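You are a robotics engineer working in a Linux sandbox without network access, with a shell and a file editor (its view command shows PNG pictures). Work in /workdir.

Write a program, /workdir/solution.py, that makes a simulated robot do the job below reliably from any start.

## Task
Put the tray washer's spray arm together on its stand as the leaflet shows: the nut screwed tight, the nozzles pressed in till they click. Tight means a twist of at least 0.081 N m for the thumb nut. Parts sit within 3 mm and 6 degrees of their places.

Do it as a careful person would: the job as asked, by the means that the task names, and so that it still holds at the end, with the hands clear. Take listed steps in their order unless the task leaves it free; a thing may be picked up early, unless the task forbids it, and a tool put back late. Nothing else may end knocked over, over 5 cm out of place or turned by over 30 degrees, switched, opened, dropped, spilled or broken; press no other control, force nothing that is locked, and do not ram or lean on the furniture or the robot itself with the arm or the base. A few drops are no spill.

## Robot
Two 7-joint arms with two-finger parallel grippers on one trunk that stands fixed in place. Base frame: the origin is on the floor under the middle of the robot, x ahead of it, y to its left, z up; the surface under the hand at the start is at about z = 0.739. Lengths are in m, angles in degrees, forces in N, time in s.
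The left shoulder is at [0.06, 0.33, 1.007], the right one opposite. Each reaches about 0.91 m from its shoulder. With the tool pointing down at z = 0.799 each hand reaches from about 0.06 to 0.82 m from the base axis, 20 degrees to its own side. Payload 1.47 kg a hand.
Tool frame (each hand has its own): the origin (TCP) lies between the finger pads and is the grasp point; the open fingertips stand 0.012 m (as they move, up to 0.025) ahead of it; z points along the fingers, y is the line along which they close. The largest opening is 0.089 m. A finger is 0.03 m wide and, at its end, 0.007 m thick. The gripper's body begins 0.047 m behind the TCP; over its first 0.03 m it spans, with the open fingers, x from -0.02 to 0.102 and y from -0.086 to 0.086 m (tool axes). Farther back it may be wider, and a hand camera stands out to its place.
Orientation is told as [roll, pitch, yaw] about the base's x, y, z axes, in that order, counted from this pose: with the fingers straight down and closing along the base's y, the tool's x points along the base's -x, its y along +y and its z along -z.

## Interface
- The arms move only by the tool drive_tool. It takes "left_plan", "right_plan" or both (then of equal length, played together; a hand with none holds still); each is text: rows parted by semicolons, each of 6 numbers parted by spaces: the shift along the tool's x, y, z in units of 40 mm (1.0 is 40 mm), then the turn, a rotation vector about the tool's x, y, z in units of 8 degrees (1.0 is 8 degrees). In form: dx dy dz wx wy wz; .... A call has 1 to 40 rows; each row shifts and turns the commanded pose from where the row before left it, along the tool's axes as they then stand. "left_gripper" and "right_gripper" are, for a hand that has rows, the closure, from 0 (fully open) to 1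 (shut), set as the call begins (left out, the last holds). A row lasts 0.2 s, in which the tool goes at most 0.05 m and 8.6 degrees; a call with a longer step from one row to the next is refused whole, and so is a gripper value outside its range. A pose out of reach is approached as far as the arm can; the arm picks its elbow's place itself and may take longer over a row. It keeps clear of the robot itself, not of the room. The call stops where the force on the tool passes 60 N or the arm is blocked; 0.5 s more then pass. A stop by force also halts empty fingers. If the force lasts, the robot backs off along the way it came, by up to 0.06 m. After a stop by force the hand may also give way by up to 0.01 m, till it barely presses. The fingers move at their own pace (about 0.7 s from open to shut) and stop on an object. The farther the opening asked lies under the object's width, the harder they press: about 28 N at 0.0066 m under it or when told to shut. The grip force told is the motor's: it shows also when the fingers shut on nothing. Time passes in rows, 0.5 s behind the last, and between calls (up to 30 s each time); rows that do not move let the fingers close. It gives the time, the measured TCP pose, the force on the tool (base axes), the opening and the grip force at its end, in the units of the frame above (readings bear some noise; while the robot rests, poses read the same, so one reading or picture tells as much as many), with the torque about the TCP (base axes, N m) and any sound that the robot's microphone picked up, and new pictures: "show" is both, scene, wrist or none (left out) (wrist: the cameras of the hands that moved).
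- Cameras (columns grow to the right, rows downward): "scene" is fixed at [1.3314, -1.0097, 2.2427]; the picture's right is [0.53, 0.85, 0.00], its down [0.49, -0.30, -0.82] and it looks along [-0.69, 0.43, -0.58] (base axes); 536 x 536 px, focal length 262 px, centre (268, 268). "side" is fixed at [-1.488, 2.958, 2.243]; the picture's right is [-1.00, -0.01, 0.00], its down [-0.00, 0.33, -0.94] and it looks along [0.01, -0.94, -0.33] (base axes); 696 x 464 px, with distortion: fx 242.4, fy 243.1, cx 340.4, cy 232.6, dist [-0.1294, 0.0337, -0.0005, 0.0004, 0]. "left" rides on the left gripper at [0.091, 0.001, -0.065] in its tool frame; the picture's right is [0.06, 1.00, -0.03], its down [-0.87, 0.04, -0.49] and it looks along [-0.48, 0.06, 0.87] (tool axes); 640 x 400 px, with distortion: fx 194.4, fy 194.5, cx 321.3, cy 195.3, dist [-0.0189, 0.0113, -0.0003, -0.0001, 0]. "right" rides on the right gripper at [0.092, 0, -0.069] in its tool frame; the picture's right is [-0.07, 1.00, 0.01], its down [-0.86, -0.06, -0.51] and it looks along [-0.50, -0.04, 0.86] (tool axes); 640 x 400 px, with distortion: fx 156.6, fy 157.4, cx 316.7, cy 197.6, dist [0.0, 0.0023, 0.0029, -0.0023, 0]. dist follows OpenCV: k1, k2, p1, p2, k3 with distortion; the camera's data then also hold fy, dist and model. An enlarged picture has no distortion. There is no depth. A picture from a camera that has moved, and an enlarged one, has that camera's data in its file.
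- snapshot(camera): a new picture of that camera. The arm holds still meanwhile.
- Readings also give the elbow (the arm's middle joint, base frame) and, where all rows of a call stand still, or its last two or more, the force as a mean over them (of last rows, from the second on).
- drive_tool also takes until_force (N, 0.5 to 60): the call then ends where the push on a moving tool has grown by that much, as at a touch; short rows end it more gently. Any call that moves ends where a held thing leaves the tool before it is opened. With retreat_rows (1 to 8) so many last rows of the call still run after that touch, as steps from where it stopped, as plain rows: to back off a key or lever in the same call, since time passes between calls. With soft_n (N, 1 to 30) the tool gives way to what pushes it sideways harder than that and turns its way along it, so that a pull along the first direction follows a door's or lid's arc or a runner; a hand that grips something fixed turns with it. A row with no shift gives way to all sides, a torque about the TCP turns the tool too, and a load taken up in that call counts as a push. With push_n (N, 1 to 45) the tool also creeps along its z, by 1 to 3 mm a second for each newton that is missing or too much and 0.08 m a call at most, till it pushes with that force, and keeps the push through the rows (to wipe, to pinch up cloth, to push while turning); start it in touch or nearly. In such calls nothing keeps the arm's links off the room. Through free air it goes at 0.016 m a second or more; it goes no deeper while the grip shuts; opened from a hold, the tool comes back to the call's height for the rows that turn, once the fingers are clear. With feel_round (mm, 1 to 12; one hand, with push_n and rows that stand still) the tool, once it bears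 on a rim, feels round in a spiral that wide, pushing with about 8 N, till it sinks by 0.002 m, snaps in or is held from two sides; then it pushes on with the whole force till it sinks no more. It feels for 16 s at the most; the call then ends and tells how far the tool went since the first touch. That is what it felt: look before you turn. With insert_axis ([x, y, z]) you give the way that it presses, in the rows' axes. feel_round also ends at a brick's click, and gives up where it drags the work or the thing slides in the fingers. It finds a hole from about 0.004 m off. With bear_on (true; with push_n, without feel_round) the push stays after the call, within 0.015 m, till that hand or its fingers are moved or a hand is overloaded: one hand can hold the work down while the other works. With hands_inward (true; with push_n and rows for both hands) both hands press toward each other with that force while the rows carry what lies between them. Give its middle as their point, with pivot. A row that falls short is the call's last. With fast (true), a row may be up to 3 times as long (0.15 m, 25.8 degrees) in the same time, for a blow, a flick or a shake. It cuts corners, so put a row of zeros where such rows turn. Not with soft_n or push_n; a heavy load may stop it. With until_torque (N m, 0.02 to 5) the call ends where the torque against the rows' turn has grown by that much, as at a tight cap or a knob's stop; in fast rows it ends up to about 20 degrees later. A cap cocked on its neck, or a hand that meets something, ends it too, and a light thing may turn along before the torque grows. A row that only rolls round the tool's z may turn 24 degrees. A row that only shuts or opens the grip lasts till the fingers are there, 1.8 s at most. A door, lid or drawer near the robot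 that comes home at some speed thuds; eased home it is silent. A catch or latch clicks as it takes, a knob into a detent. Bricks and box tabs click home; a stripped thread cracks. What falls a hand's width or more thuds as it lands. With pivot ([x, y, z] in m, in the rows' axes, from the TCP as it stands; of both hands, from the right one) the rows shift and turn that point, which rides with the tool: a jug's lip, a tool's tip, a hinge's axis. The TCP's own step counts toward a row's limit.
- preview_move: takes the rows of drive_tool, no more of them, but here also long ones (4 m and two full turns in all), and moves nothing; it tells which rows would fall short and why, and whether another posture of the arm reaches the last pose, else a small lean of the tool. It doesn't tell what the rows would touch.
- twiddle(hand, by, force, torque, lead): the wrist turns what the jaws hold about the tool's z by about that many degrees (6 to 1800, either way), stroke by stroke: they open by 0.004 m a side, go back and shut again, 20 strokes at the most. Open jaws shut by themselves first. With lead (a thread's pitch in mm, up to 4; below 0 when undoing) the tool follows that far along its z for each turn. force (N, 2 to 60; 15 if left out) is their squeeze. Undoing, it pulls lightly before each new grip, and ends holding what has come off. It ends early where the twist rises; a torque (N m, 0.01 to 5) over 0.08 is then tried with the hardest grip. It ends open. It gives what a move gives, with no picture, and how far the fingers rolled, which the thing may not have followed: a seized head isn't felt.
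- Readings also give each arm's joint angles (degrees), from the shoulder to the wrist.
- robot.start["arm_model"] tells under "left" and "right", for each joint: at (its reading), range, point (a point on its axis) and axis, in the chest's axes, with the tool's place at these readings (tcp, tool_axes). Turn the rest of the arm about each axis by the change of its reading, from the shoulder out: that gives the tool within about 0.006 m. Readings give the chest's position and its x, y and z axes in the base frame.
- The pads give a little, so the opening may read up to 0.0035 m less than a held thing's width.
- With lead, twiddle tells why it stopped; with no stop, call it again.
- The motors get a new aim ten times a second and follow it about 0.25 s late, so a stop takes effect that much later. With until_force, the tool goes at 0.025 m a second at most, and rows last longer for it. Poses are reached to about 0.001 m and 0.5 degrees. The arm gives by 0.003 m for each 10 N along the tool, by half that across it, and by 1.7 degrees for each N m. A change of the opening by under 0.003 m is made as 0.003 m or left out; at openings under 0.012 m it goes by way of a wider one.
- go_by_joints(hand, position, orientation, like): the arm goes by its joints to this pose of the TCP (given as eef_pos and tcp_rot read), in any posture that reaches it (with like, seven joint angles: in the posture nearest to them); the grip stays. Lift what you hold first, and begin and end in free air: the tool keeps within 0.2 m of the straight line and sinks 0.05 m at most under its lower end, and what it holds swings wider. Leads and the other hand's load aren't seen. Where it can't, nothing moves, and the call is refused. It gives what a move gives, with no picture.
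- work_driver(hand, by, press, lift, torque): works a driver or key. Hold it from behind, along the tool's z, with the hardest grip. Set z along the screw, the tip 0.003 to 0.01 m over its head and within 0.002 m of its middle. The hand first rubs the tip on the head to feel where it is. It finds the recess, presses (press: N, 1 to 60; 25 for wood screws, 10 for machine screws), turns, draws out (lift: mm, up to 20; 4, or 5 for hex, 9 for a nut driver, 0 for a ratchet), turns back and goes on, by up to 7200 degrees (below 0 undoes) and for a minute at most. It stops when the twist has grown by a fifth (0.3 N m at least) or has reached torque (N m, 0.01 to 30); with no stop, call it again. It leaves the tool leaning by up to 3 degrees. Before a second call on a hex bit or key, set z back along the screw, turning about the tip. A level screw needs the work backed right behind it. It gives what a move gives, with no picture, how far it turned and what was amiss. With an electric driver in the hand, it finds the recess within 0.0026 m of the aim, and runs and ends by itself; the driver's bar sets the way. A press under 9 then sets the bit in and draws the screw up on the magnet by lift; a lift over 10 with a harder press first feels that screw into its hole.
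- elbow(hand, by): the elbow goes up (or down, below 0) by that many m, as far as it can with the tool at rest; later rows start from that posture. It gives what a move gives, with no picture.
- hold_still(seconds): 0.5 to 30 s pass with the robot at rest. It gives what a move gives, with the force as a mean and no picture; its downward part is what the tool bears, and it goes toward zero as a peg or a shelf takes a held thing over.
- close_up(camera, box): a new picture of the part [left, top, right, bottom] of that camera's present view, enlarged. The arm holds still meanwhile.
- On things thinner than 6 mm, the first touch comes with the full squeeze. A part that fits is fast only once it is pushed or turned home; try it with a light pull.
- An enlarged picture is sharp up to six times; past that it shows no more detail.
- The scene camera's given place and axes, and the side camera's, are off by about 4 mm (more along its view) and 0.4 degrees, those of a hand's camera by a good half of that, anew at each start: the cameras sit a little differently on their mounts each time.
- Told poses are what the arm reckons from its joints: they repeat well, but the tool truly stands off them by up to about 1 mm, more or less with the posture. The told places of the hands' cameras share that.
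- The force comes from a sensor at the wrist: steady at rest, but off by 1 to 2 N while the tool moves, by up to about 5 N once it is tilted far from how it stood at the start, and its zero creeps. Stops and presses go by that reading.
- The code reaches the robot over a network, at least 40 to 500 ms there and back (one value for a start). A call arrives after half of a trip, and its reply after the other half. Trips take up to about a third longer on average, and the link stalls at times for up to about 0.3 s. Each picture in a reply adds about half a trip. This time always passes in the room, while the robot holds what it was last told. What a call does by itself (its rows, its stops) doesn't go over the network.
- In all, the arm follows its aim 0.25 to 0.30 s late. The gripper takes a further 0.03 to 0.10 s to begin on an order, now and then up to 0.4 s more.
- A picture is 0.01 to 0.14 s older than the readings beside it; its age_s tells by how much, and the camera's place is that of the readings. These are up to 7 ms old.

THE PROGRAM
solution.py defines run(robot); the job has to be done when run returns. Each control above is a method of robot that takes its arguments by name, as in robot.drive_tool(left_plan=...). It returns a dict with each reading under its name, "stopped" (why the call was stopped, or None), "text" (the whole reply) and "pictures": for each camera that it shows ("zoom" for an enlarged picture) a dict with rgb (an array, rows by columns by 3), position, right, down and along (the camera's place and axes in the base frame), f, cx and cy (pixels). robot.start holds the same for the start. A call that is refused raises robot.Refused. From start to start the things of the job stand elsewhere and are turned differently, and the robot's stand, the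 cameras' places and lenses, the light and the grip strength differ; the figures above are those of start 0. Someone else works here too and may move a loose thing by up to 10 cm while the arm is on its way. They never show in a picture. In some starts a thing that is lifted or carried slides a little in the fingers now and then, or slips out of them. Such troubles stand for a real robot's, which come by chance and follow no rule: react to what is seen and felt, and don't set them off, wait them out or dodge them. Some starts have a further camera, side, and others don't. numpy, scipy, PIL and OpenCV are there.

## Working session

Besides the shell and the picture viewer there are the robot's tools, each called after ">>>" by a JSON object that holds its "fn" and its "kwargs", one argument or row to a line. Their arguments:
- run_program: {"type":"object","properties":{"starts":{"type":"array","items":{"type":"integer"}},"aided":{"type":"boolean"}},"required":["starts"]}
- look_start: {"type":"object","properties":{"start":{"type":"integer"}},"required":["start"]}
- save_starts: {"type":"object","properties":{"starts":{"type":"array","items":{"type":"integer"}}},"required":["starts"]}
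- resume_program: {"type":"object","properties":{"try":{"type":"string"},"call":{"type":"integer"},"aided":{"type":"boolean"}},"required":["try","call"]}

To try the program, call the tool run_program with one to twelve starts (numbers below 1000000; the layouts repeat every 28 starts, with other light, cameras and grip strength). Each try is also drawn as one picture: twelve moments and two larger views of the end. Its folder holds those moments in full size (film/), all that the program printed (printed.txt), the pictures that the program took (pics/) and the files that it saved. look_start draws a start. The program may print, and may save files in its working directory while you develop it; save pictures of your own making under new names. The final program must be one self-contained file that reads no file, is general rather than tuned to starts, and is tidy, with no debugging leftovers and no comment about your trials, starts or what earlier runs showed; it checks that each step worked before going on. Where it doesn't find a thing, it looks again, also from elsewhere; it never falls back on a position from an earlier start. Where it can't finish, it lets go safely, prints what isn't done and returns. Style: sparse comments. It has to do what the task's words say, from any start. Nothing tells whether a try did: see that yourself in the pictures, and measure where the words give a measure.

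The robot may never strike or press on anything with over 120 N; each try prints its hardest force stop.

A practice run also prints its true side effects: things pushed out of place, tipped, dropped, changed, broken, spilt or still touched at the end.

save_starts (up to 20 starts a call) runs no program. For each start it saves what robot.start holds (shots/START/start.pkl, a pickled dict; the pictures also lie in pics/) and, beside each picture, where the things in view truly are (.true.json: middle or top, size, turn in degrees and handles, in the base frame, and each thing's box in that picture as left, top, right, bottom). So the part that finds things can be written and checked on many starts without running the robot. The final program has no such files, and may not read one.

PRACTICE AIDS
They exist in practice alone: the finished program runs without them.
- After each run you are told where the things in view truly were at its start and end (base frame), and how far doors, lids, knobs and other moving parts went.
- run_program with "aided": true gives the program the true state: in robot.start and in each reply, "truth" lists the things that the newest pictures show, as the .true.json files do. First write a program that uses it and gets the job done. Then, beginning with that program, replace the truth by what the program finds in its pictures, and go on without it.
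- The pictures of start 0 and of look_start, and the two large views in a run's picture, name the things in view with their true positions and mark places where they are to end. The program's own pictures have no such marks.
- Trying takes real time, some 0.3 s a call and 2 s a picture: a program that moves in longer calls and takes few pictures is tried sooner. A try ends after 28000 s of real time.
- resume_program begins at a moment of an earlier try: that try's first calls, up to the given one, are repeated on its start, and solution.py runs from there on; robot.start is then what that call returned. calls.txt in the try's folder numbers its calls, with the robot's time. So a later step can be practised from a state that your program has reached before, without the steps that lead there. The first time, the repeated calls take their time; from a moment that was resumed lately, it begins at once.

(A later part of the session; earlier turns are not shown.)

```bash
cd /workdir && cat src/f_find.py src/g_leaflet.py src/h_hand.py
```

```text
# ---------------------------------------------------------------- searching the table

class Area:
    """A level grid onto which pictures are laid, so that what lies at that height agrees between them."""

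    def __init__(self, centre=(0.65, 0.0), half=(0.42, 0.68), cell=0.003):
        xs, ys = (np.arange(c - h, c + h, cell) for c, h in zip(centre, np.broadcast_to(half, 2)))
        self.cell = cell
        self.points = grid(xs, ys, [0.0]).reshape(len(xs), len(ys), 3)

    def layers(self, views, z, image_of):
        """Each view's image on the grid, with the weight that it deserves there."""
        for view in views:
            points = self.points + UP * z
            pixels = view.project(points)
            distance = np.linalg.norm(points - view.origin, axis=-1)
            steep = ramp((view.origin[2] - z) / distance, 0.3, 0.75)
            weight = (view.sample(view.open, pixels) > 0.99) * steep * (0.5 / np.maximum(distance, 0.3))
            yield view.sample(image_of(view), pixels), weight.astype(np.float32)

    def blend(self, views, z, image_of, treat=lambda layer: layer):
        total, weights = 0.0, 0.08
        for layer, weight in self.layers(views, z, image_of):
            total, weights = total + treat(layer) * weight, weights + weight
        return total / weights

    def disc(self, radius, hole=-1.0):
        n = int(radius / self.cell)
        r = np.hypot(*np.mgrid[-n:n + 1, -n:n + 1]) * self.cell
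        return ((r <= radius) & (r > hole)).astype(np.uint8)

    def mean(self, layer, radius, hole=-1.0):
        kernel = self.disc(radius, hole).astype(np.float32)
        return cv2.filter2D(layer, -1, kernel / kernel.sum())

    def shifted(self, layer, offset):
        return np.roll(layer, [-int(round(d / self.cell)) for d in offset[:2]], (0, 1))

    def peaks(self, score, least, apart):
        """The best places, best first, as (score, point)."""
        score, found = score.copy(), []
        while score.max() > least and len(found) < 8:
            point = self.points[np.unravel_index(score.argmax(), score.shape)]
            found.append((float(score.max()), point))
            score[np.linalg.norm(self.points - point, axis=-1) < apart] = least
        return found


def spot_stands(views, table):
    area = Area(cell=0.005)
    slate = area.blend(views, table + 0.01, lambda view: view.colours.like("stand"))
    score = area.mean(slate, 0.08, 0.04) - area.mean(slate, 0.115, 0.095)
    return [(s, at_height(p, table)) for s, p in area.peaks(score, 0.3, 0.12)]


def spot_parts(views, area, name, z):
    """Blobs of that part's colour and size whose middle is at height z."""
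    radius = WIDTH[KIND[name]] * MM / 2

    def small(layer):
        return layer - cv2.morphologyEx(layer, cv2.MORPH_OPEN, area.disc(radius + 0.009))

    blobs = area.blend(views, z, lambda view: view.colours.like(name), small)
    score = area.mean(blobs, radius) - 1.5 * area.mean(blobs, radius + 0.018, radius + 0.011)
    return [(s, at_height(p, z)) for s, p in area.peaks(score, 0.2, 0.025)]


def triangulate(views, name, near):
    """Where the lines of sight to the blob of that colour near this point cross, or None."""
    area = Area(near, 0.04, 0.001)
    blobs = [blob for rise in np.arange(-0.012, 0.021, 0.004) for blob in spot_parts(views, area, name, near[2] + rise)]
    if not blobs:
        return None
    _, place = max(blobs, key=lambda blob: blob[0] - 12 * norm((blob[1] - near)[:2]))
    area, normal, moment = Area(place, 0.022, 0.001), np.eye(3) * 0.01, place * 0.01
    for view, (layer, weight) in zip(views, area.layers(views, place[2], lambda view: view.colours.like(name))):
        centre = np.average(area.points.reshape(-1, 3), 0, (layer * weight).ravel() + 1e-6) + UP * place[2]
        ray = unit(centre - view.origin)
        aside = np.eye(3) - np.outer(ray, ray)
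        normal, moment = normal + aside, moment + aside @ centre
    return np.linalg.solve(normal, moment)


def spot_bar(views, area, z, scale):
    """The best row of seven dark holes at height z, as (score, middle, yaw)."""
    def holes(layer):
        core = cv2.GaussianBlur(layer, (0, 0), 0.002 / area.cell)
        around = np.sort([area.shifted(core, heading(a) * 0.011) for a in range(0, 360, 45)], 0)
        return ramp(around[1] - core, 0.01, 0.15)

    found = area.blend(views, z, lambda view: view.colours.light,
                       lambda layer: cv2.dilate(holes(layer), area.disc(0.0035)))
    found = cv2.GaussianBlur(found, (0, 0), 1.0)
    best = (0.0, None, None)
    for yaw in np.arange(0, 180, 1.5):
        way = heading(yaw) * MM * scale
        row = [area.shifted(found, way * x) for x in SOCKETS]
        gaps = sum(area.shifted(found, way * x) for x in range(-120, 121, 48))
        score = (sum(row) + found - gaps + 2 * sum(np.minimum(row[i], row[5 - i]) for i in range(3))) / 13
        if score.max() > best[0]:
            best = (float(score.max()), at_height(area.points[np.unravel_index(score.argmax(), score.shape)], z), yaw)
    return best


def spot_clutter(views, table):
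    """Points that fill the tall coloured things on the table."""
    cell, heights = 0.02, np.arange(0.045, 0.2, 0.02)
    points = Area(half=(0.46, 0.7), cell=cell).points[:, :, None] + UP * (table + heights)[:, None]
    seen, filled = 0, 0
    for view in views:
        vivid = cv2.morphologyEx((view.colours.saturation > 0.38).astype(np.float32), cv2.MORPH_CLOSE, np.ones((7, 7)))
        shown = view.shows(points)
        seen, filled = seen + shown, filled + (shown & (view.sample(vivid, view.project(points)) > 0.5))
    solid = (seen >= 3) & (filled >= 0.85 * seen)
    labels, count = ndimage.label(solid)
    grounded = [i for i in range(1, count + 1) if (labels[:, :, 0] == i).sum() >= 5]
    solid = np.maximum.accumulate(np.isin(labels, grounded)[:, :, ::-1], 2)[:, :, ::-1]
    shell = solid & ~ndimage.binary_erosion(solid)
    return np.vstack([points[shell], points[:, :, 0][solid[:, :, 0]] - UP * 0.025])


# ---------------------------------------------------------------- the leaflet

class Leaflet:
    """A sheet leaning back on its prop. Places on it are (across, down), each from 0 to 1."""

    DISCS = [(0.14, 0.308, 0.096, 0.072), (0.262, 0.88, 0.106, 0.076), (0.742, 0.845, 0.08, 0.111)]
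    TELLING = [(0.36, 0.11), (0.97, 0.11), (0.36, 0.27), (0.88, 0.27),
               (0.6, 0.42), (0.08, 0.76), (0.5, 0.87), (0.9, 0.87)]
    INK = {0.31: (0.08, 0.2), 0.78: (0.742,), 0.91: (0.2, 0.32, 0.742)}
    PAPER = {0.31: (0.265, 0.52, 0.71), 0.55: (0.8, 0.92), 0.78: (0.47, 0.6, 0.9), 0.91: (0.08, 0.44, 0.6, 0.9)}

    def __init__(self, x, y, facing, width, table):
        self.pose, self.table = (x, y, facing, width), table
        self.foot, self.front = np.array([x, y, table]), heading(facing)
        self.across = heading(facing + 90) * width
        self.up = (UP * 0.866 - self.front * 0.5) * 0.722 * width
        self.normal = unit(np.cross(self.across, self.up))
        self.corners = self.at([[0, 0], [1, 0], [1, 1], [0, 1]])
        self.heel = self.at([[0, 1], [1, 1]]) - self.front * 0.46 * width

    def at(self, places):
        places = np.asarray(places, float)
        return self.foot + (places[..., :1] - 0.5) * self.across + (1 - places[..., 1:]) * self.up

    def solid(self, depth):
        """Points that lie this deep under the faces of the sheet and its prop."""
        edge = depth / norm(self.across)
        sheet = self.at(grid(np.linspace(edge, 1 - edge, 29), np.linspace(0, 1, 21)))
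        back = sheet + np.outer((sheet[:, 2] - self.table) / self.up[2] - 1, self.corners[3] - self.heel[0])
        sheet, back, ends = sheet - self.normal * depth, back - UP * depth, np.r_[:21, -21:0]
        return np.vstack([sheet, back[::2]] + [sheet[ends] + (back - sheet)[ends] * t for t in np.arange(1, 8) / 8])

    def outline(self):
        edges = [lines(list(zip(self.corners, np.roll(self.corners, 1, 0))), 12)]
        ring, along = (a[:, :2] for a in circle(1, 0, 32))
        for u, v, *radii in self.DISCS:
            points = self.at((u, v) + ring * radii)
            edges.append((points, unit(self.at((u, v) + (ring + along) * radii) - points)))
        return tuple(np.vstack(a) for a in zip(*edges)) + (True,)

    def fitted(self, views, reach):
        views = [view for view in views if self.faces(view) > 0.2] or views
        pose, quality = fit(views, lambda x, view: Leaflet(*x, self.table).outline(), self.pose,
                            [reach, reach, 250 * reach, 1.5 * reach], (1, 0.6, 0.3, 0.15))
        return Leaflet(*pose, self.table), quality

    def faces(self, camera):
        return float(unit(camera.origin - self.at([0.5, 0.6])) @ self.normal)

    @classmethod
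    def spot(cls, views, table):
        """The leaflet whose drawings and edges match the pictures best, or None."""
        area, guesses = Area(cell=0.006), []
        for width in (0.385, 0.415, 0.445):
            rows = {v: table + (1 - v) * 0.625 * width for v in cls.PAPER}
            light = {v: area.blend(views, z, lambda view: ramp(view.colours.light, -0.6, 0.2) - 0.5)
                     for v, z in rows.items()}
            for facing in range(0, 360, 4):
                sheet = cls(0, 0, facing, width, 0)
                ink, paper = (np.mean([area.shifted(light[v], sheet.at([u, v])) for v in marks for u in marks[v]], 0)
                              for marks in (cls.INK, cls.PAPER))
                best = np.unravel_index((paper - ink).argmax(), ink.shape)
                guesses.append((float((paper - ink)[best]), *area.points[best][:2], facing, width))
        fits = [cls(*guess[1:], table).fitted(views, 0.014) for guess in sorted(guesses)[-5:]]
        leaflet, quality = best_fit(fits)
        return leaflet if quality > 0.3 else None

    def shares(self, view, names, places):
        """How much of each colour the picture shows around these places."""
        paper = self.at(grid(np.linspace(0.03, 0.97, 30), np.linspace(0.12, 0.97, 20)))
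        paper = view.sample(view.tone, view.project(paper))[view.shows(paper)]
        if len(paper) < 200:
            return np.zeros(len(names))
        patch = grid(np.linspace(-0.016, 0.016, 15), np.linspace(-0.025, 0.025, 17))
        points = self.at(np.asarray(places)[:, None] + patch)
        colours = Colours(view.sample(view.tone, view.project(points)), paper)
        return np.array([(colours.like(name) * view.shows(points)).mean() for name in names])

    @staticmethod
    def read(sightings):
        """The rings in order, the nozzle colours in order and each socket's colour; None if unclear."""
        def vote(names, places):
            shares = sum(leaflet.shares(view, names, places) for leaflet, view in sightings)
            return names[shares.argmax()] if shares.max() > 2.5 * shares.min() + 0.02 else None

        rings = [vote(("yellow", "black"), [(u, 0.248), (u + 0.095, 0.136)]) for u in (0.38, 0.86)]
        order = [vote(("red", "blue"), [(u, 0.424)]) for u in (0.477, 0.717)]
        sockets = [vote(("red", "blue"), [(0.263 + 0.0553 * k, 0.772 + 0.0134 * k), (0.742 + 0.0453 * k, 0.845)])
                   for k in (-3, -2, -1, 1, 2, 3)]
        clear = None not in rings + order + sockets and rings[0] != rings[1] and order[0] != order[1]
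        return (rings, order, sockets) if clear else None


# ---------------------------------------------------------------- hands

ORIGIN = (np.zeros(3), np.eye(3))
WIDEST = 0.089
SETTLING_TIME = 0.8
STILL = "0 0 0 0 0 0"
FINGER_EDGES = np.array([[(15.5, 8, -18.7), (15.5, 11.3, -18.7)], [(15.5, 7.3, -2), (15.5, 7.3, -16)],
                         [(15.5, 2.5, -1.8), (15.5, 6.6, -1.8)], [(12, 0.1, -1.5), (-12, 0.1, -1.5)],
                         [(-14.4, 0.1, -3), (-14.4, 0.1, -22)]])
LEVERS = np.array([0.7, 0.7, 0.5, 0.5, 0.3, 0.3, 0.15])


def box_gap(points, radii, boxes):
    """The least gap between balls and boxes, each box given as its lowest and highest corner."""
    outside = np.maximum(np.maximum(boxes[:, :1] - points, points - boxes[:, 1:]), 0)
    return float((np.sqrt((outside ** 2).sum(2)) - radii).min(initial=1.0))


def part_gap(part, obstacles):
    half = np.array([BAR_LENGTH * MM * part.scale if part.kind == "bar" else part.width, part.width, part.height]) / 2
    return box_gap((obstacles[:, :3] - part.middle) @ part.axes, obstacles[:, 3], np.array([[-half, half]]))


def gripper_boxes(opening):
    w, tip = opening / 2, tip_length(opening)
    finger = np.array([[(-0.015, w, tip - 0.017), (0.015, w + 0.008, tip)],
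                       [(-0.015, w, tip - 0.04), (0.015, w + 0.013, tip - 0.017)]])
    return np.vstack([finger, np.sort(finger * [1, -1, 1], 1), [
        [(-0.018, -w - 0.03, -0.047), (0.018, w + 0.03, tip - 0.042)],
        [(-0.022, -w - 0.042, -0.11), (0.022, w + 0.042, -0.047)],
        [(-0.042, -0.052, -0.28), (0.042, 0.052, -0.075)],
        [(0.0, -0.048, -0.11), (0.105, 0.048, -0.047)]]])


class Rig:
    def __init__(self, robot):
        self.robot, self.state = robot, dict(robot.start)
        self.clicks = 0

    def call(self, control, **arguments):
        try:
            reply = getattr(self.robot, control)(**arguments)
        except self.robot.Refused as refusal:
            raise Trouble(f"{control} was refused: {refusal}") from refusal
        self.state.update(reply)
        self.clicks += any(sound in str(reply.get("heard")) for sound in ("snap", "click"))
        return reply


class Hand:
    def __init__(self, rig, name):
        self.rig, self.name, self.side = rig, name, SIDE[name]
        self.arm = Kinematics(rig.state["arm_model"][name], np.array(rig.state["chest position"]))
        self.mount = Camera(rig.robot.start["pictures"][name]).carried(self.pose, ORIGIN)
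        self.mount_error = np.zeros(4)
        self.held = None

    def reading(self, what):
        return np.array(self.rig.state[f"{self.name}_{what}"], float)

    @property
    def pose(self):
        turned = Rotation.from_euler("xyz", self.reading("tcp_rot"), degrees=True)
        return self.reading("eef_pos"), turned.as_matrix() @ TOOL_DOWN

    @property
    def opening(self):
        return float(self.reading("width"))

    @property
    def joints(self):
        return np.radians(self.reading("joint angles"))

    @property
    def force(self):
        return self.reading("contact_force")

    def twist(self, point):
        """The torque on the tool about the upright line through this point."""
        return float((self.reading("ft_torque") + np.cross(self.pose[0] - point, self.force))[2])

    def holding(self):
        return self.held.carried(ORIGIN, self.pose)

    def hold(self, part):
        self.held = part.carried(self.pose, ORIGIN)

    def check_load(self):
        if self.held and self.opening < 0.4 * self.holding().span(self.pose):
            lost, self.held = self.held, None
            raise Trouble(f"the {lost} has left the fingers")

    def camera(self, pose=None):
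        return self.mount.carried(ORIGIN, pose or self.pose)

    def view(self, picture):
        p, R = self.pose
        roll = turn(R[:, 2], self.mount_error[3])
        true = {axis: roll @ picture[axis] for axis in ("right", "down", "along")}
        true["position"] = p + roll @ (picture["position"] - p + R @ self.mount_error[:3])
        return View({**picture, **true}, (p, R), self.opening)

    def look(self, points=None):
        """A picture, enlarged to these points if any are given."""
        camera = self.camera()
        if points is None or not camera.frames(points).any():
            return self.view(self.rig.call("snapshot", camera=self.name)["pictures"][self.name])
        size = np.array([camera.width, camera.height])
        pixels = camera.project(points)
        pixels = np.clip(pixels[pixels[:, 0] > -9e3], 0, size)
        half = size / 2 * np.clip((np.ptp(pixels, axis=0) / size).max(), 1 / 6, 0.95)
        middle = np.clip((pixels.min(0) + pixels.max(0)) / 2, half, size - half)
        box = [int(v) for v in np.r_[middle - half, middle + half]]
        return self.view(self.rig.call("close_up", camera=self.name, box=box)["pictures"]["zoom"])

    def calibrate(self):
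        """Finds how the camera truly sits (shift, roll) from where it shows the fingertips."""
        def outline(x, _):
            roll = turn(UP, x[3])
            return p + (points @ roll - x[:3]) @ R.T, tangents @ roll @ R.T, True

        self.grip(0.05)
        p, R = self.pose
        edges = FINGER_EDGES * MM + [0, self.opening / 2, tip_length(self.opening)]
        points, tangents = lines(np.vstack([edges, edges * [1, -1, 1]]), 10)
        view = self.look(p + grid([-0.02, 0.02], [-0.04, 0.04], [0.005, 0.028]) @ R.T)
        view.open[:] = 1
        error, quality = fit([view], outline, np.zeros(4), [0.009, 0.009, 0.009, 1.5], (1, 0.6, 0.3, 0.15, 0.07))
        self.grip(WIDEST)
        if quality > 0.45:
            self.mount_error += error

    # ---- moving

    def rows(self, poses):
        rows, (p, R) = [], self.pose
        for next_p, next_R in poses:
            row = np.r_[(next_p - p) @ R / 0.04, np.degrees(rot_vector(R.T @ next_R)) / 8]
            rows.append(" ".join(f"{v:.5f}" for v in row))
            p, R = next_p, next_R
        return rows

    def drive(self, rows, **options):
        for i in range(0, len(rows), 40):
            reply = self.rig.call("drive_tool", **{f"{self.name}_plan": ";".join(rows[i:i + 40])}, **options)
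            self.check_load()
            if reply["stopped"]:
                break
        return reply

    def shift(self, by, step=0.02, **options):
        p, R = self.pose
        return self.drive(self.rows(between((p, R), (p + by, R), step, 8)), **options)

    def swing(self, point, degrees, step, **options):
        angles = np.linspace(0, degrees, 2 + int(abs(degrees) / step - 0.01))[1:]
        return self.drive(self.rows([swung(self.pose, point, angle) for angle in angles]), **options)

    def worry(self, move, laps):
        """Aims off by this shift and turn while the aim runs round a small circle, then comes back."""
        p, R = self.pose
        circling = [(p + move[:3] + heading(a) * 0.0028, rot(move[3:]) @ R) for a in range(0, 360 * laps + 1, 45)]
        self.drive(self.rows(circling + [(p, R)]))

    def settle(self, goal, within=0.0007, tries=4):
        for _ in range(tries):
            p, R = self.pose
            if norm(goal[0] - p) < within and norm(rot_vector(R.T @ goal[1])) < 0.01:
                break
            self.drive(self.rows(between((p, R), goal, 0.02, 8)))
        if norm(goal[0] - self.pose[0]) > 0.005:
            raise Trouble(f"the {self.name} hand does not reach its place")

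    def grip(self, opening):
        if opening > self.opening:
            self.held = None
        return self.drive([STILL], **{f"{self.name}_gripper": float(np.clip(1 - opening / WIDEST, 0, 1))})

    # ---- planning

    def links(self, q):
        points = self.arm.forward(q)[0]
        return np.vstack([np.linspace(points[i], points[i + 1], n, endpoint=False)
                          for i, n in ((2, 4), (3, 2), (4, 9), (5, 2), (6, 1))])

    def solid(self, pose=None):
        """Balls that hold the arm as it is, or as it would be at this pose."""
        (p, R), q = pose or self.pose, self.arm.elbow_up(pose) if pose else self.joints
        return np.vstack([balls(self.links(q), 0.07),
                          balls(p + np.array([[0, 0, -0.02], [0.04, 0, -0.08], [0, 0, -0.17]]) @ R.T, 0.09)])

    def clearance(self, q, pose, obstacles, table, opening, held):
        """The least gap that arm, gripper and load leave to the table and to the obstacles (balls)."""
        p, R = pose
        boxes = gripper_boxes(opening)
        near = obstacles[np.linalg.norm(obstacles[:, :3] - (p - 0.1 * R[:, 2]), axis=1) < 0.24 + obstacles[:, 3]]
        gaps = [box_gap((near[:, :3] - p) @ R, near[:, 3], boxes),
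                p[2] + (boxes[4:] * R[2]).min(1).sum(1).min() - table - 0.004,
                (cdist(self.links(q), obstacles[:, :3]) - obstacles[:, 3]).min() - 0.052]
        if held:
            gaps.append(part_gap(held.carried(ORIGIN, pose), obstacles))
        return min(gaps)

    def effort(self, pose):
        """A small cost for the way from here to the pose."""
        roll = wrap(self.arm.sense * (bearing(pose[0] - self.arm.shoulder) - tool_yaw(pose)) - 180)
        return norm(pose[0] - self.reading("eef_pos")) + abs(roll - self.reading("joint angles")[6]) / 250

    def strain(self, poses, obstacles, table, opening, held=None):
        """How cramped or stretched the arm is at these poses; infinite if it cannot take one of them."""
        worst = 0.0
        for pose in poses:
            q = self.arm.elbow_up(pose)
            gap = -1 if q is None else self.clearance(q, pose, obstacles, table, opening, held)
            if gap < 0:
                return np.inf
            _, _, _, elbow, twist, bend, roll = np.abs(np.degrees(q))
            worst = max(worst, 4 * ramp(gap, 0.025, 0) ** 2 + 4 * ramp(elbow, 60, 30) ** 2 + 6 * ramp(elbow, 42, 33)
                        + 3 * ramp(twist, 35, 80) + 4 * ramp(bend, 30, 8) + 4 * ramp(roll, 140, 172))
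        return worst

    def plain_ways(self, goal):
        """Straight to the goal or by way of places over its ends, lowest first; each way as the poses to stop at."""
        ends = (self.pose, goal)
        for z in min(p[2] for p, _ in ends) + np.array([0, 0.02, 0.045, 0.07, 0.1, 0.14, 0.2, 0.28]):
            stops = [(at_height(p, z), R) for p, R in ends if p[2] < z]
            if self.held and len(stops) == 2:
                yield stops[1:] + [goal]
            yield stops + [goal]

    def roundabout_ways(self, goal, table):
        ends, random = (self.pose, goal), np.random.default_rng(0)
        for _ in range(80):
            p = (ends[0][0] + goal[0]) / 2 + random.normal(0, 0.13, 3)
            via = (at_height(p, table + random.uniform(0.15, 0.42)),
                   tool_axes(random.uniform(0, 360), random.uniform(-25, 15)))
            first, last = ([raised(end, 0.06)] * random.integers(2) for end in ends)
            yield first + [via] + last + [goal]

    def route(self, goal, obstacles, table):
        """Stops (pose, joints) that lead to the goal clear of the obstacles, or None."""
        def gap(q):
            pose = self.arm.pose(q)
            room = self.clearance(q, pose, obstacles, table, self.opening, self.held)
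            return min(room, pose[0][2] - table - 0.05), pose[0]

        def passes(a, b, margin):
            return all(room >= min([margin] + [g - 0.003 + 0.12 * norm(p - end) for g, end in ends])
                       for room, p in map(gap, np.linspace(a, b, 3 + int(norm((b - a) * LEVERS) / 0.015))))

        final = self.arm.elbow_up(goal)
        if final is None or gap(final)[0] < -0.004:
            return None
        ends = [gap(self.joints), gap(final)]
        plain, roundabout = list(self.plain_ways(goal)), list(self.roundabout_ways(goal, table))
        for ways, margin in ((plain, 0.03), (plain, 0.018), (roundabout, 0.025), (plain + roundabout, 0.008)):
            for poses in ways:
                joints = [self.arm.elbow_up(pose) for pose in poses]
                if all(q is not None for q in joints) and all(
                        passes(a, b, margin) for a, b in zip([self.joints] + joints, joints)):
                    return list(zip(poses, joints))
        return None

    def sweep(self, pose, joints):
        """The poses that the tool passes while the joints turn evenly to these angles."""
        count = 2 + int(np.abs(joints - self.joints).max() / 0.25)
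        stops = [self.pose] + [self.arm.pose(q) for q in np.linspace(self.joints, joints, count)[1:-1]] + [pose]
        return [step for a, b in zip(stops, stops[1:]) for step in between(a, b, 0.025, 8)]

    def travel(self, goal, obstacles, table):
        stops = self.route(goal, obstacles, table)
        if stops is None:
            raise Trouble(f"the {self.name} hand finds no clear way")
        for pose, joints in stops:
            angles = Rotation.from_matrix(pose[1] @ TOOL_DOWN).as_euler("xyz", degrees=True)
            try:
                reply = self.rig.call("go_by_joints", hand=self.name, position=pose[0].tolist(),
                                      orientation=angles.tolist(), like=np.degrees(joints).tolist())
            except Trouble:
                reply = self.drive(self.rows(self.sweep(pose, joints)))
            self.check_load()
            if reply["stopped"]:
                raise Trouble(f"the {self.name} hand was stopped on its way: {reply['stopped']}")
        self.rig.call("hold_still", seconds=SETTLING_TIME)
```

```bash
cd /workdir && cat src/i_bench.py
```

```text
# ---------------------------------------------------------------- the workplace

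NOMINAL_TABLE = 0.739
SURVEY_HEIGHT = 1.15
BERTH = 0.015
COUNTS = {"bar": 1, "yellow": 1, "green": 1, "red": 2, "blue": 4, "black": 1}


class Bench:
    """What stands where, and the ways of looking for it."""

    def __init__(self, robot):
        self.rig = Rig(robot)
        self.hands = [Hand(self.rig, name) for name in HANDS]
        self.table, self.scale = NOMINAL_TABLE, 1.0
        self.leaflet = self.stand = None
        self.clutter, self.berth = [], BERTH
        self.loose, self.mounted, self.vacated = [], [], []
        self.failed, self.mistaken = [], []
        self.last_goal = (self.hands[0], self.hands[0].pose)

    def other(self, hand):
        return self.hands[hand is self.hands[0]]

    def in_holder(self, part):
        return part.kind == "nozzle" and part.upright and 0.003 < part.foot[2] - self.table < 0.01

    def obstacles(self, *ignored):
        solids = [balls(self.clutter, 0.004 + self.berth), balls([0, 0, 1], 0.05)]
        if self.leaflet:
            solids.append(balls(self.leaflet.solid(0.011), 0.011 + self.berth))
        if not any(map(self.in_holder, ignored)):
            solids += [balls(part.at(circle(15, 1, 8)[0]), 0.01)
                       for part in filter(self.in_holder, self.loose + self.vacated)]
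        return np.vstack(solids + [part.solid() for part in [self.stand] + self.loose + self.mounted
                                   if part and part not in ignored])

    def travel(self, hand, pose):
        hand.travel(pose, np.vstack([self.obstacles(), self.other(hand).solid()]), self.table)

    def park(self, hand):
        home = np.array([0.52, 0.55 * hand.side, 1.12])
        if norm(hand.pose[0] - home) > 0.02:
            self.travel(hand, (home, tool_axes(180 + 25 * hand.side)))

    def bring(self, hand, pose):
        self.last_goal = (hand, pose)
        self.park(self.other(hand))
        self.travel(hand, pose)

    def best_pose(self, options):
        """The easiest of (cost, (hand, poses)) for an open, empty hand."""
        obstacles = self.obstacles()
        _, best = cheapest(options, lambda option: option[0].strain(option[1], obstacles, self.table, WIDEST))
        if best is None:
            raise Trouble("no hand reaches a place to look from")
        return best

    def misgiving(self, hand, pose):
        """A cost for a pose like those from which this step has failed."""
        return 1.5 * sum(hand is tried and norm((pose[0] - p)[:2]) < 0.03 and angle_between(pose[1][:, 0], R[:, 0]) < 40
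                         for tried, (p, R) in self.failed)

    def screened(self, hand, pose, point):
        """Whether the stand or what it carries hides the point from the camera at this pose."""
        solid = np.vstack([part.solid() for part in [self.stand] + self.mounted])
        solid = solid[solid[:, 2] > point[2] + 0.02]
        return (cdist(np.linspace(point, hand.camera(pose).origin, 30), solid[:, :3]) < solid[:, 3] + 0.008).any()

    def go_and_look(self, point, avoid=()):
        """Brings a hand to look down on the point, apart from the camera places to avoid; gives that hand."""
        options = []
        for hand in [hand for hand in self.hands if hand.held] or self.hands:
            for yaw, lean, aside in grid(range(0, 360, 20), (0, -15, -30, -45), (0, -0.07, 0.07)):
                pose = (point + UP * 0.085 + heading(yaw + 90) * aside, tool_axes(yaw, lean))
                again = sum(ramp(norm(hand.camera(pose).origin - place), 0.11, 0.03) for place in avoid)
                doubts = 12 * again + 6 * self.screened(hand, pose, point) + self.misgiving(hand, pose)
                options.append((hand.effort(pose) - lean / 15 + 3 * bool(aside) + doubts, (hand, [pose])))
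        hand, (pose,) = self.best_pose(options)
        if not hand.held and hand.opening < 0.04:
            hand.grip(0.045)
        self.bring(hand, pose)
        return hand

    def unblocked(self, view, hand=None, parts=()):
        """The view less what the leaflet, the hand's load and these parts cover."""
        load = [hand.holding()] if hand and hand.held else []
        return view.without(np.vstack([self.leaflet.at(grid(*[np.linspace(0, 1, 12)] * 2)), self.leaflet.heel]),
                            *[part.skin(2) for part in load + list(parts)])

    # ---- the first look round

    def survey(self, variant=0):
        views = []
        x, y, yaw = ((0.5, 0.23, 0), (0.58, 0.3, 35), (0.54, 0.42, 60))[variant % 3]
        for hand in self.hands:
            for turned, lean in ((5, -10), (5, 20), (180, 10), (240, 10)):
                pose = (np.array([x, y * hand.side, SURVEY_HEIGHT]), tool_axes((yaw + turned) * hand.side, lean))
                hand.travel(pose, np.vstack([self.obstacles(), self.other(hand).solid()]), self.table)
                if not hand.mount_error.any() and not hand.held:
                    hand.calibrate()
                views.append(hand.look())
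                if lean == 20:
                    views.append(hand.look(grid([0.62, 0.95], [-0.2 * hand.side, 0.45 * hand.side], [self.table])))
        return views

    def explore(self):
        for hand in self.hands:
            hand.grip(WIDEST)
            hand.shift(UP * (SURVEY_HEIGHT - hand.pose[0][2]), 0.04)
        views = []
        for variant in range(3):
            views += self.survey(variant)
            self.leaflet = Leaflet.spot(views, self.table)
            clear = [self.unblocked(view) for view in views] if self.leaflet else []
            stands = spot_stands(clear, self.table) if clear else []
            if stands:
                break
        else:
            raise Trouble("the leaflet or the stand was not found")
        self.stand, _ = fit_part(clear, Part("stand", stands[0][1], 1.0), np.eye(3) * 0.014, growth=0.06)
        self.table = self.stand.foot[2]
        self.clutter = spot_clutter(clear, self.table)
        self.measure_stand()
        self.leaflet, _ = Leaflet(*self.leaflet.pose, self.table).fitted(views, 0.008)
        self.take_stock(clear, Area(), COUNTS)

    def measure_stand(self):
        """Pictures from two distances and a touch give the stand's place, the parts' scale and the table's height."""
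        tried = []
        for _ in range(4):
            options = []
            for hand, yaw, lean, back in itertools.product(self.hands, range(0, 360, 20), (0, -15, 15), (0, 0.06)):
                near = (self.stand.top + UP * 0.055, tool_axes(yaw, lean))
                far = (near[0] + UP * 0.13 - heading(bearing(near[0] - hand.arm.shoulder)) * back, near[1])
                again = sum(norm(hand.camera(near).origin - place) < 0.08 for place in tried)
                options.append((hand.effort(far) + abs(lean) / 15 + 5 * back + 5 * again, (hand, [far, near])))
            hand, poses = self.best_pose(options)
            views = []
            for pose in poses:
                self.bring(hand, pose)
                views.append(hand.look(self.stand.skin(12)))
            tried.append(views[1].origin)
            stands, qualities = zip(*[fit_part([view], self.stand, np.eye(3) * 0.012) for view in views])
            far, near = (fit_part([view], stand, np.eye(3) * 0.003)[0].foot - view.origin
                         for view, stand in zip(views, stands))
            growth = norm(views[0].origin - views[1].origin) / norm(far - near)
            if min(qualities) > 0.33 and abs(growth - 1) < 0.04:
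                self.stand = Part("stand", views[1].origin + near * growth, self.stand.scale * growth)
                rise = self.feel(hand, self.stand.top)
                if abs(rise) < 0.008:
                    shift = near * rise / near[2]
                    self.stand = Part("stand", self.stand.foot + shift, self.stand.scale * (1 + rise / near[2]))
                    self.table, self.scale = self.stand.foot[2], self.stand.scale
                    return
            self.seek_stand(hand)
        raise Trouble("the stand could not be measured")

    def feel(self, hand, point):
        """How far over this point the shut fingertips meet something; infinite if they meet nothing."""
        start, R = hand.pose
        touch, rise = (point - R[:, 2] * tip_length(0), R), np.inf
        hand.grip(0)
        hand.settle(raised(touch, 0.015), 0.001)
        rest = hand.force[2]
        if hand.shift(-UP * 0.025, 0.001, until_force=3)["stopped"]:
            for _ in range(5):
                if hand.force[2] - rest < 1:
                    hand.shift(-UP * 0.001)
            rise = hand.pose[0][2] - touch[0][2]
        hand.shift(UP * (start[2] - hand.pose[0][2]))
        hand.grip(WIDEST)
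        return rise

    def read_leaflet(self):
        marks, sightings = self.leaflet.at(Leaflet.TELLING), []
        for _ in range(5):
            options = []
            for hand, lean, (out, aside, z) in itertools.product(self.hands, range(-15, 46, 10), grid(
                    np.arange(-0.05, 0.3, 0.05), [-0.4, -0.2, 0, 0.2, 0.4], [0.24, 0.3, 0.36, 0.42])):
                p = self.leaflet.foot + self.leaflet.front * out + self.leaflet.across * aside + UP * z
                pose = (p, tool_axes(bearing(self.leaflet.at([0.6, 0]) - p), lean))
                camera = hand.camera(pose)
                rays = marks - camera.origin
                hidden = ~camera.frames(marks, 8) | (rays @ pose[1] @ [1, 0, 0.9] < 0)
                detail = (-unit(rays) @ self.leaflet.normal / np.linalg.norm(rays, axis=1)).min()
                again = sum(norm(camera.origin - view.origin) < 0.1 for _, view in sightings)
                doubts = 8 / max(detail, 0.1) + 6 * hidden.sum() + 4 * again
                options.append((hand.effort(pose) + doubts, (hand, [pose])))
            hand, (pose,) = self.best_pose(options)
            self.bring(hand, pose)
            view = hand.look(self.leaflet.at(grid([-0.03, 1.03], [0.03, 1.03])))
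            sightings.append((self.leaflet.fitted([view], 0.008)[0], view))
            reading = Leaflet.read(sightings) or Leaflet.read(sightings[-1:])
            if reading:
                return reading
        raise Trouble("the leaflet could not be read")

    # ---- the stand and what it carries

    def on_stand(self, kind):
        return next(part for part in self.mounted if part.kind == kind)

    def note_stand(self, place, turned=0.0):
        """Notes that the stand has slid to this place and that what it carries has turned."""
        shift = at_height(place - self.stand.foot, 0)
        self.mounted = [part.moved(shift, turn(UP, turned), self.stand.foot) for part in self.mounted]
        self.stand = self.stand.moved(shift)

    def sight_stand(self, hand):
        """Measures the stand's place anew; gives how much higher than noted this hand's camera shows it."""
        view = self.unblocked(hand.look(self.stand.skin(6)), hand, self.mounted)
        rough, _ = fit_part([view], self.stand, level(0.016))
        seen, quality = best_fit(fit_part([view], guess, np.eye(3) * 0.004) for guess in (self.stand, rough))
        if quality > 0.36:
            self.note_stand(seen.foot)
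            return seen.foot[2] - self.stand.foot[2]
        self.seek_stand(hand)
        raise Trouble("the stand is not where it was")

    def seek_stand(self, hand):
        """Looks for the stand from where this hand is, then from all round."""
        def spotted(views):
            seen, quality = best_fit(fit_part(views, Part("stand", place, self.stand.scale), level(0.025))
                                     for _, place in spot_stands(views, self.table))
            return seen if quality > 0.3 else None

        seen = spotted([self.unblocked(hand.look(), hand)]) or spotted([self.unblocked(view) for view in self.survey()])
        if seen:
            self.note_stand(seen.foot)

    def centred(self, part):
        return part.moved(at_height(self.stand.foot - part.foot, 0))

    def aim_at_spindle(self, hand, seat):
        rise = self.sight_stand(hand)
        return self.centred(seat).moved(UP * rise)

    def note_bar(self, bar):
        self.note_stand(self.stand.foot, bearing(bar.axes[:, 0] @ self.on_stand("bar").axes))

    def sight_bar(self, hand, bar):
        """The bar on the spindle, however it has turned; None if it is not seen there."""
        view = self.unblocked(hand.look(bar.skin(30)), hand, self.mounted[2:])
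        best = (None, 0.36)
        for yaw in sorted(range(-80, 91, 10), key=abs):
            if best[1] < 0.5:
                guess = bar.moved(rotation=turn(UP, yaw))
                best = best_fit([best, fit_part([view], guess, np.eye(3) * 0.003, [UP * 0.1])])
        return best[0]

    def find_bar(self, hand=None):
        """Measures how the bar stands, from where this hand is or else from over the stand; gives the hand."""
        seen = hand and self.sight_bar(hand, self.on_stand("bar"))
        if not seen:
            hand = self.go_and_look(self.stand.top)
            seen = self.sight_bar(hand, self.aim_at_spindle(hand, self.on_stand("bar")))
        if not seen:
            raise Trouble("the bar is not seen on its stand")
        self.note_bar(seen)
        return hand

    # ---- loose parts

    def lying_at(self, name, place):
        return Part(name, at_height(place, self.table + (KIND[name] == "nozzle") * HOLDER_FLOOR * MM), self.scale)

    def take_stock(self, views, area, names):
        """Notes anew where these loose parts lie, as far as the pictures show them."""
        for name in names:
            count = COUNTS[name] - sum(part.name == name for part in self.mounted)
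            sample = self.lying_at(name, (0, 0))
            if name == "bar":
                score, place, yaw = spot_bar(views, area, sample.top[2], self.scale)
                found = [self.lying_at(name, place).moved(rotation=turn(UP, yaw))] if score > 0.35 else []
            else:
                ruled_out = [part for part in self.mistaken if part.name == name] \
                    + [part for part in self.loose if part.kind != sample.kind]
                found = [self.lying_at(name, place)
                         for _, place in spot_parts(views, area, name, sample.top[2] - sample.height / 3)
                         if all(norm((part.middle - place)[:2]) > 0.017 for part in ruled_out)]
            if found:
                self.loose = [part for part in self.loose if part.name != name] + found[:count]

    def look_closely(self, hand, part):
        """An enlarged picture of a small part, less the mounted parts of its colour."""
        return hand.look(part.skin(24)).without(*[twin.skin(2) for twin in self.mounted if twin.name == part.name])

    def sight(self, hand, part):
        """The part as a picture shows it near its noted place, or None."""
        if part.kind == "bar":
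            view = hand.look()
            guesses = [part.moved(part.at([x, 0, 0]) - part.foot) for x in (0,) + SOCKETS[1:-1]]
            seen, quality = best_fit(fit_part([view], guess, level(0.012), [UP * 0.07]) for guess in guesses)
            return seen if quality > 0.36 else None
        view = self.look_closely(hand, part)
        body = part.top - part.axes[:, 2] * part.height / 3
        blobs = spot_parts([view], Area(body, 0.035, 0.001), part.name, body[2])
        fits = [fit_part([view], part.moved(place - body), level(0.007), [] if part.upright else [UP * 0.2],
                         above=STEM - 0.1 if part.kind == "nozzle" and part.upright else -1)
                for place in [body] + [place for _, place in blobs[:3]]]
        return best_fit((seen, quality - 5 * norm(seen.foot - part.foot))
                        for seen, quality in fits if quality > 0.3 and coloured(view, seen))[0]

    def examine(self, guess):
        """The small part near this guess, however it lies and on whatever, as seen from two sides; or None."""
        views = []
        for _ in range(2):
            hand = self.go_and_look(guess.middle + UP * 0.013, [view.origin for view in views])
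            views.append(self.look_closely(hand, guess))
        middle = triangulate(views, guess.name, guess.middle)
        if middle is None:
            return None
        seen, quality = fit_attitude(views, Part(guess.name, middle - UP * guess.height / 2, self.scale))
        if quality < 0.3 or not any(coloured(view, seen) for view in views):
            return None
        gap = seen.skin()[:, 2].min() - self.table
        return seen.moved(-UP * gap * (gap < 0.003))

    def note_loose(self, part):
        if part:
            self.loose = [part] + [other for other in self.loose if norm(other.middle - part.middle) > 0.014]

    def lying(self, name):
        return [part for part in self.loose if part.name == name]

    def perched(self, name):
        return [part for part in self.lying(name) if part.foot[2] > self.table + 0.04]

    def in_sight(self, name):
        """Whether such a part is known to lie loose or to be held."""
        return self.lying(name) or any(hand.held for hand in self.hands)

    def confirm(self, hand, part):
        """The part measured from close by, if it still lies where it was noted; else the notes are put right."""
        seen = self.sight(hand, part)
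        if seen is None:
            self.mistaken.append(part)
            self.look_round(hand, part)
            return None
        self.loose[self.loose.index(part)] = seen
        return seen if norm(seen.foot - part.foot) < 0.012 else None

    def look_round(self, hand, part):
        self.loose.remove(part)
        view = self.unblocked(hand.look(), hand, self.mounted)
        names = ("red", "blue") if part.kind == "nozzle" else (part.name,)
        self.take_stock([view], Area(part.foot, 0.32 if part.kind == "bar" else 0.2, 0.002), names)
```

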